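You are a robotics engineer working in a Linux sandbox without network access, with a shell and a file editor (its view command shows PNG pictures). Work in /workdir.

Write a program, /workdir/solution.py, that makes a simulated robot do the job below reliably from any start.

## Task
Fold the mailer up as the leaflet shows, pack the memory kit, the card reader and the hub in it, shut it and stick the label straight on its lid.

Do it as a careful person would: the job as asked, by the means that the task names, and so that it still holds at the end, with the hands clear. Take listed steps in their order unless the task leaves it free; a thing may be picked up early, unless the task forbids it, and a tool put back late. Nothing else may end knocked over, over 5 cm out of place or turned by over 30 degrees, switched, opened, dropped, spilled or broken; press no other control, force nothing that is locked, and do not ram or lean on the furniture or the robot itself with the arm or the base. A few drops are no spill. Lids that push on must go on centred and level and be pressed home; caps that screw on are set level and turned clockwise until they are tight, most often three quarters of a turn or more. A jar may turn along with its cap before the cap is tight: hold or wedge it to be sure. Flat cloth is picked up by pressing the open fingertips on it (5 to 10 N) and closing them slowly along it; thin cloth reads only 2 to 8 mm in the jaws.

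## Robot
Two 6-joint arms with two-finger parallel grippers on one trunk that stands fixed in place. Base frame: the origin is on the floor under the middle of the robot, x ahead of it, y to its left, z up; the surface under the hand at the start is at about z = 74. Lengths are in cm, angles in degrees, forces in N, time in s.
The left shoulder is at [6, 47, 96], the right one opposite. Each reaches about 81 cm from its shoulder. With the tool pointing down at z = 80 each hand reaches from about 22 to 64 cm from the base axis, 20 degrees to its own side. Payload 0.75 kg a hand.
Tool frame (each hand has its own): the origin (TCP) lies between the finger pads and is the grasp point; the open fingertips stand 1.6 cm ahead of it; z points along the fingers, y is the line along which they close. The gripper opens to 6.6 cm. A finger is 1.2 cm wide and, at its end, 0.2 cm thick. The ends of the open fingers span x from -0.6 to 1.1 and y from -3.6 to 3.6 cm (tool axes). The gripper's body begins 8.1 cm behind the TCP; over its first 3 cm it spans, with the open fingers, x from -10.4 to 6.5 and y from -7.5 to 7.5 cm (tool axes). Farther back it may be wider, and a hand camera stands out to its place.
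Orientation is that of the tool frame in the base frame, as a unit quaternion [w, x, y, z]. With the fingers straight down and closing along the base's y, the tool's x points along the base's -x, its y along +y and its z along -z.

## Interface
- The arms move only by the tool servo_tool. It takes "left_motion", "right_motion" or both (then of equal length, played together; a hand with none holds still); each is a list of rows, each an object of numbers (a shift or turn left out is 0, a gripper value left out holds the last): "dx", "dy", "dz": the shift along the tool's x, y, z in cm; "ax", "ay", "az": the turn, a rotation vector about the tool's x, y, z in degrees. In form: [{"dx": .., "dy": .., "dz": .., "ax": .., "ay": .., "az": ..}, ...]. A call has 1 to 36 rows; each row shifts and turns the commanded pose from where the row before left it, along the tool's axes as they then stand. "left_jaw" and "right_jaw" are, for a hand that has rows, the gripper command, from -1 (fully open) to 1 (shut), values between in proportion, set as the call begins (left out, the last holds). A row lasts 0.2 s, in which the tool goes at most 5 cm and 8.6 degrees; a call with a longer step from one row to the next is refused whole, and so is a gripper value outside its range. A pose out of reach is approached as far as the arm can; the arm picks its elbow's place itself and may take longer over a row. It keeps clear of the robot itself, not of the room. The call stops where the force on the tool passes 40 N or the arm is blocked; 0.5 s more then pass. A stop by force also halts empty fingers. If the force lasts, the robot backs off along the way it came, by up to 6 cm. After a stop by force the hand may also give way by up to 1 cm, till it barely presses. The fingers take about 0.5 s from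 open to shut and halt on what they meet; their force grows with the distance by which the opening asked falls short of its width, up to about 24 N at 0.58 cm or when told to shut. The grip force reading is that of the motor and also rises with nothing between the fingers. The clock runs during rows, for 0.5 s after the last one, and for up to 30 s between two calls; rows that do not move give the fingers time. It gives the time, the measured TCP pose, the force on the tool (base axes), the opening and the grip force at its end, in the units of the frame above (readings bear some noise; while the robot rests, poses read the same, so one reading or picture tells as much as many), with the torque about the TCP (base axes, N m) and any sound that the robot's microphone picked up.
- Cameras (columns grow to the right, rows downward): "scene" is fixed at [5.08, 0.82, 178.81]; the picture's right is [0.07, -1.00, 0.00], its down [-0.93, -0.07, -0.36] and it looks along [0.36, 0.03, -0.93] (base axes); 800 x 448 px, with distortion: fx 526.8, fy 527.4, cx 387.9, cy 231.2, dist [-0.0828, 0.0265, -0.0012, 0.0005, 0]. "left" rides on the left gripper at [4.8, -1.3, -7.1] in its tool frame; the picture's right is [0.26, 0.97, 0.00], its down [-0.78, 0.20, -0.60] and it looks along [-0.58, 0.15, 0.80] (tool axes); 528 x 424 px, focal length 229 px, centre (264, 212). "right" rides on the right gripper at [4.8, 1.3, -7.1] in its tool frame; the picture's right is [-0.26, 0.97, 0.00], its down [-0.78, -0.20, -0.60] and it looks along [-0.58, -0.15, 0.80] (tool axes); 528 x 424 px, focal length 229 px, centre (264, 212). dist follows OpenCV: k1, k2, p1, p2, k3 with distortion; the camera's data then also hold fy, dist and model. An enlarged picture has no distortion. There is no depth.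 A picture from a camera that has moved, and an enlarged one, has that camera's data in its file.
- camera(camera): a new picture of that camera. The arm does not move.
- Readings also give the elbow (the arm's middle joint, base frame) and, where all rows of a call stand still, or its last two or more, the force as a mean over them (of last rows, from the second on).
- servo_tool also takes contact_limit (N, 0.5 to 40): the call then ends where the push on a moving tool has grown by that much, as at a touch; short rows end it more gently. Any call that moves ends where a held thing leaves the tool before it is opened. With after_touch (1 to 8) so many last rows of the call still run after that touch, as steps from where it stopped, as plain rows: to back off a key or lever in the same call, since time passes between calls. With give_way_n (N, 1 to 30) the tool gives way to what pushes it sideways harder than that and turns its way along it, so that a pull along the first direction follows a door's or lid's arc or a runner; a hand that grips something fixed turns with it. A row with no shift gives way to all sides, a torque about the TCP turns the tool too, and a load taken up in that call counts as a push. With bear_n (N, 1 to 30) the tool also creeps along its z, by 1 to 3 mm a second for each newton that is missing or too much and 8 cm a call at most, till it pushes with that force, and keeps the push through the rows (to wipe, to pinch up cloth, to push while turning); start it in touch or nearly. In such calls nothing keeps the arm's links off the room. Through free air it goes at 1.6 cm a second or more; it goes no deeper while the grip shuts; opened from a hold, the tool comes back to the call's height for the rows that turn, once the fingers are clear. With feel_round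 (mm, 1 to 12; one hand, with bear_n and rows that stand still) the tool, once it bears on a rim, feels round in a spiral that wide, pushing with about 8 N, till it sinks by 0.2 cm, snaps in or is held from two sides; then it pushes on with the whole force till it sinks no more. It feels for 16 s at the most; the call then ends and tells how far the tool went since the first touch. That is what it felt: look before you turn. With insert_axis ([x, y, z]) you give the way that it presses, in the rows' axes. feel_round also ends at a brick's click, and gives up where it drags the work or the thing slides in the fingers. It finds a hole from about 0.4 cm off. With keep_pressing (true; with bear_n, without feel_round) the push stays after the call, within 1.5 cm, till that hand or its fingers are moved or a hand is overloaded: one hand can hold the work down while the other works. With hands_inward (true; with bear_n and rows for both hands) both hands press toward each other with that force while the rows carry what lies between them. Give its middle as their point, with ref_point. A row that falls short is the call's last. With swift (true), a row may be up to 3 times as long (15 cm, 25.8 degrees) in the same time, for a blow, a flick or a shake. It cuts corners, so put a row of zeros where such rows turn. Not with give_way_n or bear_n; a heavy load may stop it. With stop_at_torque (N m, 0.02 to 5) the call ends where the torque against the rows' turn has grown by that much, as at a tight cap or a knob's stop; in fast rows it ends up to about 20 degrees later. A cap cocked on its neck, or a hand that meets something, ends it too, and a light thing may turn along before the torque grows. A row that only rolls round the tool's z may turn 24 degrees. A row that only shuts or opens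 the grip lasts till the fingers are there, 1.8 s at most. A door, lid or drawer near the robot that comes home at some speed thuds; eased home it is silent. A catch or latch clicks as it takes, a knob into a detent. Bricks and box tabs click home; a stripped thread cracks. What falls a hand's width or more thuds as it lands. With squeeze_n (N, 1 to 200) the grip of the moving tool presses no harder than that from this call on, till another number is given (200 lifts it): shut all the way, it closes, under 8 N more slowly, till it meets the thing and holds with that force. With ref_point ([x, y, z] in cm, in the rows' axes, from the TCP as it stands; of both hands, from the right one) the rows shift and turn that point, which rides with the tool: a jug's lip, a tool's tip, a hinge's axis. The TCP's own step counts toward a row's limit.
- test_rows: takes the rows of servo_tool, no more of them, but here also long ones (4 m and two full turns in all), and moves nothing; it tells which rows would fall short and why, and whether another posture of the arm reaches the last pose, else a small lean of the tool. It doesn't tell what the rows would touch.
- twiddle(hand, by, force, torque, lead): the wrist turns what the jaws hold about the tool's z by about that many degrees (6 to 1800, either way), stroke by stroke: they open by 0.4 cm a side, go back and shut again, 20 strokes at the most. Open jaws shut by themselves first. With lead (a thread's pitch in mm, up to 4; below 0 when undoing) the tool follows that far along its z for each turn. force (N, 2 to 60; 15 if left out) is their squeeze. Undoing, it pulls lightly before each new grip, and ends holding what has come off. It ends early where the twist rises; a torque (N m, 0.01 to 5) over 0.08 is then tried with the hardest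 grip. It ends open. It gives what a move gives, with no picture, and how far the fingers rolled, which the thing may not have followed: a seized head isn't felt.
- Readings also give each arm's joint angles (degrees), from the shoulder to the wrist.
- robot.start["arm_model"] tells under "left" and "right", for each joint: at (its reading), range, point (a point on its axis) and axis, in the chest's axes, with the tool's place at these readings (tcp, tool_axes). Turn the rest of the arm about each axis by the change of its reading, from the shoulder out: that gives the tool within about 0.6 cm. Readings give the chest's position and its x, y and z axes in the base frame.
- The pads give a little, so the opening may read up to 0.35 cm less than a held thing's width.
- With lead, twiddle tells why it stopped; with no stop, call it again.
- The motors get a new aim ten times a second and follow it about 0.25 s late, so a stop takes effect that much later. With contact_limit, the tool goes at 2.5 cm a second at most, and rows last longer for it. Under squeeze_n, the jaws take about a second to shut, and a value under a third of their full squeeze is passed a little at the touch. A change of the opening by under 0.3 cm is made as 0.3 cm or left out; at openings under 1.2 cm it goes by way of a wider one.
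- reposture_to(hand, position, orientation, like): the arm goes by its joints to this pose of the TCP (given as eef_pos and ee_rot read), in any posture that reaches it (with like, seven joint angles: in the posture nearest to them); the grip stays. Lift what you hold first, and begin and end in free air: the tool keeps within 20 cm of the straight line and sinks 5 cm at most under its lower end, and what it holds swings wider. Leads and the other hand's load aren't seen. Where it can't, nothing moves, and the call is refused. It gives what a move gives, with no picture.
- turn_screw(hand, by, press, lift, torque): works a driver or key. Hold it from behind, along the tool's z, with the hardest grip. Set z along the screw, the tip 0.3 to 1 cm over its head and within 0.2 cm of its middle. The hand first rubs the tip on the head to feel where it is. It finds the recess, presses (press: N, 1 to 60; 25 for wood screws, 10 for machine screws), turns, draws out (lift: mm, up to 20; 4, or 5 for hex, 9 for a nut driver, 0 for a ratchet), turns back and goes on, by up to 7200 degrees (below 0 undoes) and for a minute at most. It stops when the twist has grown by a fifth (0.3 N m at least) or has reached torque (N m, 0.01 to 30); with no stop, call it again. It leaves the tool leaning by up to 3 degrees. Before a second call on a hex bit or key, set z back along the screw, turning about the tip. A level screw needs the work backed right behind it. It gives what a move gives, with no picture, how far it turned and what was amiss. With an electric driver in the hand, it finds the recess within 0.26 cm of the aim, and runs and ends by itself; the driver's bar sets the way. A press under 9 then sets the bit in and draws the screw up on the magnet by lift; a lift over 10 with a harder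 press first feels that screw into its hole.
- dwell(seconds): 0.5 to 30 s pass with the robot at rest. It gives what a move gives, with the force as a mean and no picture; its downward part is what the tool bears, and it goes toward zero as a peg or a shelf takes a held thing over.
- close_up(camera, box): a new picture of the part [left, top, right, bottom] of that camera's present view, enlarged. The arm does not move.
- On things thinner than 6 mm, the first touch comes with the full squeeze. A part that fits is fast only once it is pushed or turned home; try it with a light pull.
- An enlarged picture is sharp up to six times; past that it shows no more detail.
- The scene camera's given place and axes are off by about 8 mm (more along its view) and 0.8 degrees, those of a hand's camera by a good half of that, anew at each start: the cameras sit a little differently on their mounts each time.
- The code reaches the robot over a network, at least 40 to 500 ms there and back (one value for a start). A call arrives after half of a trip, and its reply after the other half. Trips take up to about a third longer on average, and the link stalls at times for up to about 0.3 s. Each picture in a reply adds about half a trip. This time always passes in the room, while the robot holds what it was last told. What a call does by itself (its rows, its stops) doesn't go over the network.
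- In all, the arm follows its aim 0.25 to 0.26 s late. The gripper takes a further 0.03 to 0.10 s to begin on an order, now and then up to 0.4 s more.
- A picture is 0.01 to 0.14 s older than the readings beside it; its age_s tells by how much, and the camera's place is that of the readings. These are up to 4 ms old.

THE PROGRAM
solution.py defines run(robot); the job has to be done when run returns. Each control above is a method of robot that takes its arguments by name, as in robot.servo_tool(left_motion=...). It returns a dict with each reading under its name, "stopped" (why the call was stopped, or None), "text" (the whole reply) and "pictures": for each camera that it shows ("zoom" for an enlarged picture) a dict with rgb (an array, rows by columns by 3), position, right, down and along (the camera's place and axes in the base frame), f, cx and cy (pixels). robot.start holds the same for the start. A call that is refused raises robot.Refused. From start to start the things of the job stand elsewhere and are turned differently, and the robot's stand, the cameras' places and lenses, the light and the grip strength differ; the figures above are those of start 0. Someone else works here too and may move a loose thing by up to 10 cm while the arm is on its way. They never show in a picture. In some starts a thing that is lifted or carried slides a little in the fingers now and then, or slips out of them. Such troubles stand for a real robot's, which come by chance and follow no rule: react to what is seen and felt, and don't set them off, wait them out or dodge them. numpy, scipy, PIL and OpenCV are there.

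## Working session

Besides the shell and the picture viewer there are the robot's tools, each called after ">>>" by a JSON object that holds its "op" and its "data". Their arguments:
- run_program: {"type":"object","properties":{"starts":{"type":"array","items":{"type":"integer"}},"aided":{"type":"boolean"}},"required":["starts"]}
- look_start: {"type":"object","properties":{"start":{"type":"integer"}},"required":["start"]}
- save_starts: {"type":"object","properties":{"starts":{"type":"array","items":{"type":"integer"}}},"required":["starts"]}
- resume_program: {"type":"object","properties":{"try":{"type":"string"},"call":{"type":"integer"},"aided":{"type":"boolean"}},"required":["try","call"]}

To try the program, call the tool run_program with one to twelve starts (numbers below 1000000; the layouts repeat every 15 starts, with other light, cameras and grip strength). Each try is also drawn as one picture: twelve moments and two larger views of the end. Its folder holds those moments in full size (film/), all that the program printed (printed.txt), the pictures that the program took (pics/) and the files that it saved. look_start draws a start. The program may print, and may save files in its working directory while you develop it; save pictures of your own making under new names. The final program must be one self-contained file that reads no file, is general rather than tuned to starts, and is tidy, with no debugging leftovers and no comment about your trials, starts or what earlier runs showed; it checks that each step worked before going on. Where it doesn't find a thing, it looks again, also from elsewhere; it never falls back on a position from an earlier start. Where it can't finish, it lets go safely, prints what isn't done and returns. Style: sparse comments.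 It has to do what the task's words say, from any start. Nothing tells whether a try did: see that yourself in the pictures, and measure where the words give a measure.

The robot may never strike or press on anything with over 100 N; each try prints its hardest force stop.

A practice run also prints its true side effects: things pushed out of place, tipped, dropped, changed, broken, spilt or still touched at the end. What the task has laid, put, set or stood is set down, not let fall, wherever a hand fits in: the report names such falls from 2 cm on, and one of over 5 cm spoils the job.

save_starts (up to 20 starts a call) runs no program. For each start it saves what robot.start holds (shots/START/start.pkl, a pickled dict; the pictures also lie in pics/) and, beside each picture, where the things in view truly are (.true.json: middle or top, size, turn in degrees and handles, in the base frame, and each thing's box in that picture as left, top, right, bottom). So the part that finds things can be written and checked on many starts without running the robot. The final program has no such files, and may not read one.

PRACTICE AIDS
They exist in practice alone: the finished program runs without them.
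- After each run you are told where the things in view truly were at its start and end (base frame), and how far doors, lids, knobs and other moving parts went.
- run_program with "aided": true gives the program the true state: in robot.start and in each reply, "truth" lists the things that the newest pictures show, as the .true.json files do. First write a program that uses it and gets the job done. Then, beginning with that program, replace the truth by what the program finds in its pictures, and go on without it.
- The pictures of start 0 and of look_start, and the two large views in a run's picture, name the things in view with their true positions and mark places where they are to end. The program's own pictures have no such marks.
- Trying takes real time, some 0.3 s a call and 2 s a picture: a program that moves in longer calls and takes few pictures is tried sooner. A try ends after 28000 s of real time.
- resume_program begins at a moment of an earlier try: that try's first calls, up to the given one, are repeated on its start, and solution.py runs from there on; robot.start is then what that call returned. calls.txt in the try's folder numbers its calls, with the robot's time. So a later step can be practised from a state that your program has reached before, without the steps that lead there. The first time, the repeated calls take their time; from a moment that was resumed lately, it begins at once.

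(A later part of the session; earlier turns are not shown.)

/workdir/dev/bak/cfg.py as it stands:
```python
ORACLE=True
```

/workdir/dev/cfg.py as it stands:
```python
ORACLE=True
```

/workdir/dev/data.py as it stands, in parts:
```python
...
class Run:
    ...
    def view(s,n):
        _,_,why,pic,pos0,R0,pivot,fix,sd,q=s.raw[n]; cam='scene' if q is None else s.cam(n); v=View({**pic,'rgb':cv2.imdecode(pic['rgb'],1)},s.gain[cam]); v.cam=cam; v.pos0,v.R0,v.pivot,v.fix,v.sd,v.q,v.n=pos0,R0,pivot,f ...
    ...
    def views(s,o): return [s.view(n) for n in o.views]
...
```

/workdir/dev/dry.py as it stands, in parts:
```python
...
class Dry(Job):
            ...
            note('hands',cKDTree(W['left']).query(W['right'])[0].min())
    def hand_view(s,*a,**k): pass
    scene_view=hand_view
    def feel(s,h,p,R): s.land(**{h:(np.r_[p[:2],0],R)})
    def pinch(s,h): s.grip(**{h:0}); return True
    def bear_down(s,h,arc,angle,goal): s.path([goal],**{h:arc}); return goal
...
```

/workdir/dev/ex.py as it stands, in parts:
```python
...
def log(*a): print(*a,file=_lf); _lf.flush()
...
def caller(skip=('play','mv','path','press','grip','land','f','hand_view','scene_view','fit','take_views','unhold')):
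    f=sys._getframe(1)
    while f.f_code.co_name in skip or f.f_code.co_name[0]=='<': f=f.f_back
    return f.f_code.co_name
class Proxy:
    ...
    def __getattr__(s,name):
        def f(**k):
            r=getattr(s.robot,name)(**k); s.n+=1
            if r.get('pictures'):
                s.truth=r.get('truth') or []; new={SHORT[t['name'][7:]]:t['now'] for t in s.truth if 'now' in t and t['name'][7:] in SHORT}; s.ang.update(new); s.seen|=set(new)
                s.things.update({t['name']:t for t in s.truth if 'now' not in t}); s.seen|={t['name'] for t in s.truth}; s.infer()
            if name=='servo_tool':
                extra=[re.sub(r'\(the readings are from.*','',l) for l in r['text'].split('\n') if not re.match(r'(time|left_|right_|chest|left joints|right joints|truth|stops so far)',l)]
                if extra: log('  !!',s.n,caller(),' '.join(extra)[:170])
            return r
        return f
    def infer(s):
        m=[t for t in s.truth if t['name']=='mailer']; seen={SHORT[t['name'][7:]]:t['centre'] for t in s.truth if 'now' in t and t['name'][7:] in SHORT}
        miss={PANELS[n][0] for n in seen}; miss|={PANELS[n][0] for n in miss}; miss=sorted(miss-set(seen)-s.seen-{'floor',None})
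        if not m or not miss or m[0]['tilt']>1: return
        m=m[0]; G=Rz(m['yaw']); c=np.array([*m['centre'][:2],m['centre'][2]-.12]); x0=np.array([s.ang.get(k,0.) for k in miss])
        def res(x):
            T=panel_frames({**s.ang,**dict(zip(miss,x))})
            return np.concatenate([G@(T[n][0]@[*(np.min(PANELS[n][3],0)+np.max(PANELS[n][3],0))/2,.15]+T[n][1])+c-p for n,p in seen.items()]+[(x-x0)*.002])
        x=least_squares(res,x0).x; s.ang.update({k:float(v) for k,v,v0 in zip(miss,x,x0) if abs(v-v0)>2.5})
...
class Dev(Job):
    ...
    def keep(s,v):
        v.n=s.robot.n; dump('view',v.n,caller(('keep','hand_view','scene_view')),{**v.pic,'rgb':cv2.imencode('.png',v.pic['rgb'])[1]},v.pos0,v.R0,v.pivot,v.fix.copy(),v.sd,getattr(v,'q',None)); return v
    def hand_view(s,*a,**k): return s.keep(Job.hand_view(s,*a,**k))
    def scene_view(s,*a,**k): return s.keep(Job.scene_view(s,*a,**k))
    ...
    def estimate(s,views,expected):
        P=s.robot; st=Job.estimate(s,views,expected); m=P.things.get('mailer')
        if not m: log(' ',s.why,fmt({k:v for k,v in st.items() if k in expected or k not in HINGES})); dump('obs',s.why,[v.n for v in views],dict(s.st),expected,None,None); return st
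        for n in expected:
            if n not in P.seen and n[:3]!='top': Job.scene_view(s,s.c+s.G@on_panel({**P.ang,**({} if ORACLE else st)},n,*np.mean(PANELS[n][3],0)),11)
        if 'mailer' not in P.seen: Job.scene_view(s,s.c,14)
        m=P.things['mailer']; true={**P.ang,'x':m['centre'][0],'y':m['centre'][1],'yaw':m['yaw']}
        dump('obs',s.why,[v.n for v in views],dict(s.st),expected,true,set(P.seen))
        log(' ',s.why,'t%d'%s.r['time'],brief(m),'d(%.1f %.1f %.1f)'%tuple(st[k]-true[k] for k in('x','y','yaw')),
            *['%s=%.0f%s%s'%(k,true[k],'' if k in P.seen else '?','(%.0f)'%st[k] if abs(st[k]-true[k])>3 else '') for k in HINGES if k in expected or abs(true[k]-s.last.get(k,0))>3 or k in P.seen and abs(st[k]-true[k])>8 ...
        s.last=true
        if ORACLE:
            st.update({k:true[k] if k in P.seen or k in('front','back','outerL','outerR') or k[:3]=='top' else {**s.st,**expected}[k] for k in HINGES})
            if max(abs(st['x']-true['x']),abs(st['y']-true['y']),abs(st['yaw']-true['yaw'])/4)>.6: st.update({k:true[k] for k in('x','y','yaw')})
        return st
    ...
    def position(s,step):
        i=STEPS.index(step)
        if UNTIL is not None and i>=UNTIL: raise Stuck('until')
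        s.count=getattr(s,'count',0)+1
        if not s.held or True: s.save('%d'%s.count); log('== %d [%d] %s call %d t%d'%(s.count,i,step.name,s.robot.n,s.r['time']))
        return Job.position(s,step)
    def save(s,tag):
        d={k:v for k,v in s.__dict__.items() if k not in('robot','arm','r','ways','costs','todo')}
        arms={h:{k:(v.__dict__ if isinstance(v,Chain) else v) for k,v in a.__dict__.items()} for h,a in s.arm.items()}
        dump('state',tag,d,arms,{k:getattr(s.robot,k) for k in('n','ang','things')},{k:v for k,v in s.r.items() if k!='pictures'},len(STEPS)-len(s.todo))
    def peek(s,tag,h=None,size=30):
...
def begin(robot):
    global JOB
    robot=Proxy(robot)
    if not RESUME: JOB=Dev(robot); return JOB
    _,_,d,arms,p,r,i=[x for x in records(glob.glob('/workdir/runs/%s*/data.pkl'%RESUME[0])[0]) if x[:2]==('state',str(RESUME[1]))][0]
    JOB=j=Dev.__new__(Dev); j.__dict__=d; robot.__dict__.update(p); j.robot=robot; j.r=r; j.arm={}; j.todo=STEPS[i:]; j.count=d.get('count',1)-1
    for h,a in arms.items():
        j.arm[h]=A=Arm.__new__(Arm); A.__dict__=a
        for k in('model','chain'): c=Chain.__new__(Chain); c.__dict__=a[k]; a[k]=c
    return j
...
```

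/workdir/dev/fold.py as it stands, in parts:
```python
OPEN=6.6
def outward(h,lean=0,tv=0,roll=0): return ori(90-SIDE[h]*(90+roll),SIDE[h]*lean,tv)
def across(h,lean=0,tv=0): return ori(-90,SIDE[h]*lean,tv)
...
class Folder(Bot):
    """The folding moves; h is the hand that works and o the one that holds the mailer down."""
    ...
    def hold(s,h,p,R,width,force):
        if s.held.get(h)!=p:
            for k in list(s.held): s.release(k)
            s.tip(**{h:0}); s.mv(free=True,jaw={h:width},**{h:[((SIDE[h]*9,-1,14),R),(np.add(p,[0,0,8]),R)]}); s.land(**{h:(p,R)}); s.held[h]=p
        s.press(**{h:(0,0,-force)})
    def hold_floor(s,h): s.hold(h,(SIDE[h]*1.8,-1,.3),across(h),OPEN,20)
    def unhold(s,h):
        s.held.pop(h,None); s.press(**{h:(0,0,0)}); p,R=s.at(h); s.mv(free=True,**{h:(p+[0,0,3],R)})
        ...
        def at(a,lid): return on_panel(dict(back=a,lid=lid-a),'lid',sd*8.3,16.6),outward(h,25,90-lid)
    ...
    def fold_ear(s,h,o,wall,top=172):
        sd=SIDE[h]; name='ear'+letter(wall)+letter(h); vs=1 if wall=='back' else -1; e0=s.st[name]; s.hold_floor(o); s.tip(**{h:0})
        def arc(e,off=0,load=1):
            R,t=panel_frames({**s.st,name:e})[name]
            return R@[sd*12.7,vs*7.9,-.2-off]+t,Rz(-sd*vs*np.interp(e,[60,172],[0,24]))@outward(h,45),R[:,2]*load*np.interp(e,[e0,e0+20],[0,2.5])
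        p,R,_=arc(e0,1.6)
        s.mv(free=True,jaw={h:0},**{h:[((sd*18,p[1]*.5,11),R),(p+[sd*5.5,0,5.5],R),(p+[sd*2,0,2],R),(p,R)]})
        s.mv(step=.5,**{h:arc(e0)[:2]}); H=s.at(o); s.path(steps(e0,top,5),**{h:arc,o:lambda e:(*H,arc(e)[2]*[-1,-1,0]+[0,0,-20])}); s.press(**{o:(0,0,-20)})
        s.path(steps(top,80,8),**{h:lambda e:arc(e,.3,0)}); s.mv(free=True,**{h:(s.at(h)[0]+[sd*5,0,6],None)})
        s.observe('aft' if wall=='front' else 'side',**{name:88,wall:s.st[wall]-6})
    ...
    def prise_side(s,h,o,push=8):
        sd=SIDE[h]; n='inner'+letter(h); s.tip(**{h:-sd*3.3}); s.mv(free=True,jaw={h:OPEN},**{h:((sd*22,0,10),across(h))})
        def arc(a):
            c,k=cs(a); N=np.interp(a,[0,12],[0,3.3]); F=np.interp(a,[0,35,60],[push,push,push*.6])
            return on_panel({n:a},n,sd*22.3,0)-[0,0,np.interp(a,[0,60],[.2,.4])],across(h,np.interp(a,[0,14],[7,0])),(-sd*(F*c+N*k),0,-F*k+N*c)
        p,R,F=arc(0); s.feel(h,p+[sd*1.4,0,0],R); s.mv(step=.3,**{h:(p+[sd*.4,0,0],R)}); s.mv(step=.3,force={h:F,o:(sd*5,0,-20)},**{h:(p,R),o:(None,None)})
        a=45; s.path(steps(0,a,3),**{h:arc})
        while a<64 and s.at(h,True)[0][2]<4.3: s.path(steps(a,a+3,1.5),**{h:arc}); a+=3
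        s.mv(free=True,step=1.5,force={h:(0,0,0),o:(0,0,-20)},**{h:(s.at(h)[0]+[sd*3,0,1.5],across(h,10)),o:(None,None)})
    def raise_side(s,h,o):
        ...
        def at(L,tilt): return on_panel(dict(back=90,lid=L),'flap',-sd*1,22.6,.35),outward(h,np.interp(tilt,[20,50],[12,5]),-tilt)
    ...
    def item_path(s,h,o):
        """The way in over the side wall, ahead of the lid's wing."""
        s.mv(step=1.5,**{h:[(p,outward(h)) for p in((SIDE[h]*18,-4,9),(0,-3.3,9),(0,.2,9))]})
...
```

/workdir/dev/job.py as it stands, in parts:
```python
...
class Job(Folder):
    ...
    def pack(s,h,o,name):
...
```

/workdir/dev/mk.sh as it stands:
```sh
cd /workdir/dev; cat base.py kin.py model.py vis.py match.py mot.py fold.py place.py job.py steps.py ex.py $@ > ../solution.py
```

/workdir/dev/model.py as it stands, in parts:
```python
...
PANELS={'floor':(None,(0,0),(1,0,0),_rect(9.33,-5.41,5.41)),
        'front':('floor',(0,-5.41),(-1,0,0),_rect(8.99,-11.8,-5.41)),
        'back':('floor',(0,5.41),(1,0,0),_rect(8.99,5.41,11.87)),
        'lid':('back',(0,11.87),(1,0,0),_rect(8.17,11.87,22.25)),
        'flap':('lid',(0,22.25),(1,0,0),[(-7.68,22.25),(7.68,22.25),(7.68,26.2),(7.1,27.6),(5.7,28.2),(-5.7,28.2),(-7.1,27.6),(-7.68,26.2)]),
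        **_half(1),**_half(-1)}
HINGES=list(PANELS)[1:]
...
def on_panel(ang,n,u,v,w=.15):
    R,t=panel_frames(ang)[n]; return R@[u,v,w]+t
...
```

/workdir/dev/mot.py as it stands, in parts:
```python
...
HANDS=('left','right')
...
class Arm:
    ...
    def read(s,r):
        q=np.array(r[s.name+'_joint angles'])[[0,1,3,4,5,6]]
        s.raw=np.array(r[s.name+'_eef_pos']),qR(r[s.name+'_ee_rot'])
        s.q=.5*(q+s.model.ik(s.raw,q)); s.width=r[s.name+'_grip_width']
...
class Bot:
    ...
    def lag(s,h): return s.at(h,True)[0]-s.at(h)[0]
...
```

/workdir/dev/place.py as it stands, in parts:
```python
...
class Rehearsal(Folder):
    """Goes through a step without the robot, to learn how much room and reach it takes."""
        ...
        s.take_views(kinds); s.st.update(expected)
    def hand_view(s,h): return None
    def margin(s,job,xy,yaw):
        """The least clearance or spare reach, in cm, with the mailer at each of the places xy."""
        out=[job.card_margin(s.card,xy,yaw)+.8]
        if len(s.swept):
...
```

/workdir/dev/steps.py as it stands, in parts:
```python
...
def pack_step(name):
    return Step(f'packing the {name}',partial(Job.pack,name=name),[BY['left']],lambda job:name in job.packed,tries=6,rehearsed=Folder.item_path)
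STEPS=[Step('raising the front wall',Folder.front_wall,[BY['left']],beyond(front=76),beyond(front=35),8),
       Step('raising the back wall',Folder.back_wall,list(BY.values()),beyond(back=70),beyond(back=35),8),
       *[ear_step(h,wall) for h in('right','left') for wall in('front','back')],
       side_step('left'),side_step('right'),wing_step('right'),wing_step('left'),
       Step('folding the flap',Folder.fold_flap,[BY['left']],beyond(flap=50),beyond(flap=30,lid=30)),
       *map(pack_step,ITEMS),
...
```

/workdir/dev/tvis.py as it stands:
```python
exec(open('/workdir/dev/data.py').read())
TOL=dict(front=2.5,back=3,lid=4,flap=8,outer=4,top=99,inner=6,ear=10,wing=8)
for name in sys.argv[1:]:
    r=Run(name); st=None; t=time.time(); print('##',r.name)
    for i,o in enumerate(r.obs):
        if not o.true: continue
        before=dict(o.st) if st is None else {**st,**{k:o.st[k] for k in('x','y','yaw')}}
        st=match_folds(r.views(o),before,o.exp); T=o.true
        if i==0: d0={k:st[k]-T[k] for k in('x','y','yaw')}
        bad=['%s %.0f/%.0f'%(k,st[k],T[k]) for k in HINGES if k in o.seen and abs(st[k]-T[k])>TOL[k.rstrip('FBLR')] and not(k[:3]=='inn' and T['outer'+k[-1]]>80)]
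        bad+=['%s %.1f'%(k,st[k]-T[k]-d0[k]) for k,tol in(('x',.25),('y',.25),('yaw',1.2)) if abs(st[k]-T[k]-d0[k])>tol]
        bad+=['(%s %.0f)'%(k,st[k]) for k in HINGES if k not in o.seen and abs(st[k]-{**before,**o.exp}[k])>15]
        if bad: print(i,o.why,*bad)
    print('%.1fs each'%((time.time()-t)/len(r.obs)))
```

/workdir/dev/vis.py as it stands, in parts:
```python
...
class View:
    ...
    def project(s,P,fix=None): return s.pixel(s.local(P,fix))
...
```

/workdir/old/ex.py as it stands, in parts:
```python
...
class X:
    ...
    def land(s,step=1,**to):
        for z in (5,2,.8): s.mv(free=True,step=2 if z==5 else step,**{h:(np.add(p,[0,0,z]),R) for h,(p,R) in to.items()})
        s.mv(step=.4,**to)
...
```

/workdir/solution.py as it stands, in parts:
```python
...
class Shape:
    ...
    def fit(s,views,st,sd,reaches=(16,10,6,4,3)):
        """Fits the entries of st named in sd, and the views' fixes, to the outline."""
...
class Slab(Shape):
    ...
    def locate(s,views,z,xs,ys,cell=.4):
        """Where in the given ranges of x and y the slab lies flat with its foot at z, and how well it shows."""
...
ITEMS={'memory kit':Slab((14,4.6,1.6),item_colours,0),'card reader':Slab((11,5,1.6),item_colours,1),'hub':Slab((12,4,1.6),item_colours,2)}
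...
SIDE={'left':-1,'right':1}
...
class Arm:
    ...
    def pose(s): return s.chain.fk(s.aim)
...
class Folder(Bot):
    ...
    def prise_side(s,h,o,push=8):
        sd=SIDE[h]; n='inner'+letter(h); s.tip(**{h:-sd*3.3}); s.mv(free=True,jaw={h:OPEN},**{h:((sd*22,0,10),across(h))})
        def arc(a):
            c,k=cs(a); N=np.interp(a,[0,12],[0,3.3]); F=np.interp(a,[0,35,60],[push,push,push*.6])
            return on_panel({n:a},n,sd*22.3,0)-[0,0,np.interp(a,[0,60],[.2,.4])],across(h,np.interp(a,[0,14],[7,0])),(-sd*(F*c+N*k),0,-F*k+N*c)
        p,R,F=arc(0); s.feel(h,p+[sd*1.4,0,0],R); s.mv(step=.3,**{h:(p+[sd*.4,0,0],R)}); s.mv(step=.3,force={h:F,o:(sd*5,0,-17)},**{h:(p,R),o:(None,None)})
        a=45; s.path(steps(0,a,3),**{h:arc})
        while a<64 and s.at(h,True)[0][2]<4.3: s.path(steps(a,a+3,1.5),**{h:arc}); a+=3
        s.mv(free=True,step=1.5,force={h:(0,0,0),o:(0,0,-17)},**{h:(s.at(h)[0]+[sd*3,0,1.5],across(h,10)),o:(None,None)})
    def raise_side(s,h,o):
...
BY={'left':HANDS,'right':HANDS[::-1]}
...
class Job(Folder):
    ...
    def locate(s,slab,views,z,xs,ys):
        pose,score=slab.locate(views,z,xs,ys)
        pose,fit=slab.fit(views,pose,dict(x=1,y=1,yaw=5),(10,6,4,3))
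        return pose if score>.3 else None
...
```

```bash
cd /workdir/dev && python - <<'E'
def sub(f,a,b,n=1):
    t=open(f).read(); assert t.count(a)>=1,(f,a); assert n!=1 or t.count(a)==1,(f,a,t.count(a)); open(f,'w').write(t.replace(a,b))
sub('place.py',"    def hand_view(s,h): return None\n","    def hand_view(s,h): return None\n    def pack(s,h,o):\n        s.item_path(h,o); s.land(**{h:((0,0,.7),outward(h))})\n")
sub('steps.py',"rehearsed=Folder.item_path","rehearsed=Rehearsal.pack")
t=open('ex.py').read()
a=t.index("    def infer"); b=t.index("def fmt")
t=t[:a]+t[b:]
t=t.replace("; s.infer()","")
a=t.index("        for n in expected:\n"); b=t.index("        if 'mailer' not in P.seen")
t=t[:a]+'''        for n in expected:
            c=s.c+s.G@on_panel(st,n,*np.mean(PANELS[n][3],0))
            if n not in P.seen and n[:3]!='top': Job.scene_view(s,c,9)
            for h in HANDS:
                if n not in P.seen and n[:3]!='top' and h not in s.held:
                    v=[v for v in views if getattr(v,'hand',0)==h][-1]; x,y=v.project(c)
                    if 0<x<528 and 0<y<424: x=int(np.clip(x,45,483)); y=int(np.clip(y,36,388)); P.close_up(camera=h,box=[x-45,y-36,x+45,y+36])
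'''+t[b:]
t=t.replace("    def hand_view(s,*a,**k): return s.keep(Job.hand_view(s,*a,**k))","    def hand_view(s,h,*a,**k): v=Job.hand_view(s,h,*a,**k); v.hand=h; v.pic['cam']=h; return s.keep(v)")
t=t.replace("""            *['%s=%.0f%s%s'%(k,true[k],'' if k in P.seen else '?','(%.0f)'%st[k] if abs(st[k]-true[k])>3 else '') for k in HINGES if k in expected or abs(true[k]-s.last.get(k,0))>3 or k in P.seen and abs(st[k]-true[k])>8])""",
"""            *[('%s=%.0f%s'%(k,true[k],'(%.0f)'%st[k] if abs(st[k]-true[k])>3 else '') if k in P.seen else '%s=(%.0f)'%(k,st[k])) for k in HINGES if k in expected or abs(true[k]-s.last.get(k,0))>3 or k in P.seen and abs(st[k]-true[k])>8 or abs(st[k]-s.st[k])>10])""")
t=t.replace("true[k] if k in P.seen or k in('front','back','outerL','outerR') or k[:3]=='top' else {**s.st,**expected}[k] for k in HINGES","true[k] for k in HINGES if k in P.seen")
t=t.replace("{k:v for k,v in s.r.items() if k!='pictures'},len(STEPS)-len(s.todo))","{k:v for k,v in s.r.items() if k!='pictures'},0)")
t=t.replace("'ways','costs','todo')}","'ways','costs')}; d['tried']=s.tried[:-1]")
t=t.replace(" j.todo=STEPS[i:];","")
t=t.replace("""        if not s.held or True: s.save('%d'%s.count); log(""","""        s.save('%d'%s.count); log(""")
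t=t.replace("""            if name=='servo_tool':
                extra=[re.sub(r'\\(the readings are from.*','',l) for l in r['text'].split('\\n') if not re.match(r'(time|left_|right_|chest|left joints|right joints|truth|stops so far)',l)]""","""            if name=='servo_tool' or 'heard' in r['text']:
                extra=[re.sub(r'\\(the readings are from.*','',l) for l in r['text'].split('\\n') if not re.match(r'(time|left_|right_|chest|left joints|right joints|truth|stops so far)',l)]""")
t=t.replace("    def feel(s,h,p,R):\n","""    def bear_down(s,*a): r=Job.bear_down(s,*a); log('   bear %.0f'%r); return r
    def seat(s,h,*a,**k): log('   seat',h,'other width %.2f'%s.arm[BY[h][1]].width,'lag',s.lag(BY[h][1])); return Job.seat(s,h,*a,**k)
    def grip(s,**j):
        r=Job.grip(s,**j)
        for h,w in j.items():
            if w==0: log('   grip',caller(('grip','pinch')),'%.2f'%s.arm[h].width,s.lag(h).round(1))
        return r
    def feel(s,h,p,R):
""")
open('ex.py','w').write(t)
E
echo "ORACLE=False" > cfg.py; sed -i "s/def hand_view(s,\*a,\*\*k): pass/def hand_view(s,*a,**k): pass/" dry.py; (python dry.py 0 7 > /tmp/d.txt 2>&1 &  python tvis.py 067_start5 067_start8 > /tmp/t5.txt; wait); cat /tmp/d.txt /tmp/t5.txt
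```

```text
0 934s  (40,5,-90) (33,-11,-86) (36,3,-90) 
    fold_ear:106 hands 1.1; raise_side:138 hands 0.5; raise_side:139 hands 0.5; brace:143 jumpr -30.6; fold_wing:186 hands 0.7; fold_wing:187 hands 0.7
7 978s  (39,7,-94) (37,11,-86) (34,4,-98) (34,4,-90) (31,9,-90) 
    fold_ear:106 hands 1.1; raise_side:138 hands 0.5; raise_side:139 hands 0.5; brace:143 jumpr -36.2; seat:179 jumpl -27.3 jumpr -33.2; fold_wing:186 hands 0.7; fold_wing:187 hands 0.7
## 067_start5
6 back_wall (earBR -41)
12 fold_ear (earBR -42)
20 side_wall front 82/85
21 roll_side innerL 67/54 (earBR -53)
22 lock_side innerL 67/54
24 lock_side innerL 65/58
2.5s each
## 067_start8
5 front_wall earFR 0/-34 earFL 0/-34
6 back_wall earFR 0/-34 earFL 0/-34
7 back_wall (earBL -37)
13 position (front 90)
16 roll_side innerL 47/65
17 position innerL 47/65
18 roll_side innerL 47/62
19 roll_side innerL 36/7
20 position innerL 35/7
21 roll_side innerL 36/7
22 position innerL 35/7
23 side_wall front 85/90 innerL 35/7
24 roll_side innerL 36/7
2.5s each
```

```bash
cd /workdir/dev && python - <<'E'
def sub(f,a,b,n=1):
    t=open(f).read(); assert t.count(a)>=1,(f,a); assert n!=1 or t.count(a)==1,(f,a,t.count(a)); open(f,'w').write(t.replace(a,b))
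sub('fold.py',"    def hold_floor(s,h): s.hold(h,(SIDE[h]*1.8,-1,.3),across(h),OPEN,20)\n","")
sub('fold.py',"e0=s.st[name]; s.hold_floor(o);","e0=s.st[name]; s.hold(o,(-sd*1.9,-1,.3),across(o),OPEN,20);")
sub('fold.py',"        s.hold_floor(o)\n","        s.hold(o,(SIDE[o]*3,-1,.3),across(o),4,17)\n")
sub('fold.py',"o:(sd*5,0,-20)}","o:(sd*5,0,-17)}")
sub('fold.py',"force={h:(0,0,0),o:(0,0,-20)},**{h:(s.at(h)[0]+[sd*3,0,1.5]","force={h:(0,0,0),o:(0,0,-17)},**{h:(s.at(h)[0]+[sd*3,0,1.5]")
E
cat > v3.py <<'E'
exec(open('/workdir/dev/data.py').read())
r=Run('067_start7')
for x in r.slabs:
    if x[2]=='in_hand':
        v=r.view(x[3][0]); pose,fit=ITEMS[x[1]].fit([v],x[4],dict(x=1,y=1,z=.2,yaw=2,pitch=4),(20,12,8,5,3)); print(x[1],{k:round(pose[k]-x[4].get(k,0),2) for k in pose},fit['hits'],round(fit['share'],2),np.array(x[5]['centre'])-[x[4][k] for k in 'xyz'])
for o,(n,z) in zip([o for o in r.obs if o.why=='pack'],zip(ITEMS,(.3,1.9,3.5))):
    v=r.views(o)[:1]; print(n,ITEMS[n].locate(v,74+z,(27,35),(5,15)))
E
python v3.py; sh mk.sh cfg.py; python -c "
import ast;ast.parse(open('/workdir/solution.py').read())"
```

```text
memory kit {'x': np.float64(0.0), 'y': np.float64(-0.76), 'z': np.float64(-0.05), 'yaw': np.float64(0.18), 'pitch': -0.51} 42 0.6 [ 0.27 -0.34  0.97]
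memory kit {'x': np.float64(0.01), 'y': np.float64(-0.6), 'z': np.float64(0.01), 'yaw': np.float64(0.25), 'pitch': -0.39} 57 0.83 [-0.02 -0.4   1.01]
card reader {'x': np.float64(0.05), 'y': np.float64(0.06), 'z': np.float64(0.05), 'yaw': np.float64(0.3), 'pitch': 1.35} 38 0.58 [ 0.31 -0.08  1.09]
card reader {'x': np.float64(0.01), 'y': np.float64(0.07), 'z': np.float64(0.1), 'yaw': np.float64(-0.13), 'pitch': 0.95} 45 0.69 [-0.06 -0.1   1.01]
hub {'x': np.float64(0.05), 'y': np.float64(-0.08), 'z': np.float64(-0.07), 'yaw': np.float64(-0.48), 'pitch': 4.08} 49 0.79 [ 0.3  -0.15  1.04]
hub {'x': np.float64(-0.0), 'y': np.float64(-0.1), 'z': np.float64(0.07), 'yaw': np.float64(0.31), 'pitch': 1.95} 44 0.71 [-0.06 -0.31  1.04]
memory kit ({'x': np.float64(31.000000000000018), 'y': np.float64(9.40000000000002), 'z': 74.3, 'yaw': -92}, np.float32(0.44060573))
card reader ({'x': np.float64(31.000000000000018), 'y': np.float64(9.40000000000002), 'z': 75.9, 'yaw': -92}, np.float32(0.3642848))
hub ({'x': np.float64(31.80000000000002), 'y': np.float64(10.200000000000017), 'z': 77.5, 'yaw': -88}, np.float32(0.69551647))
```

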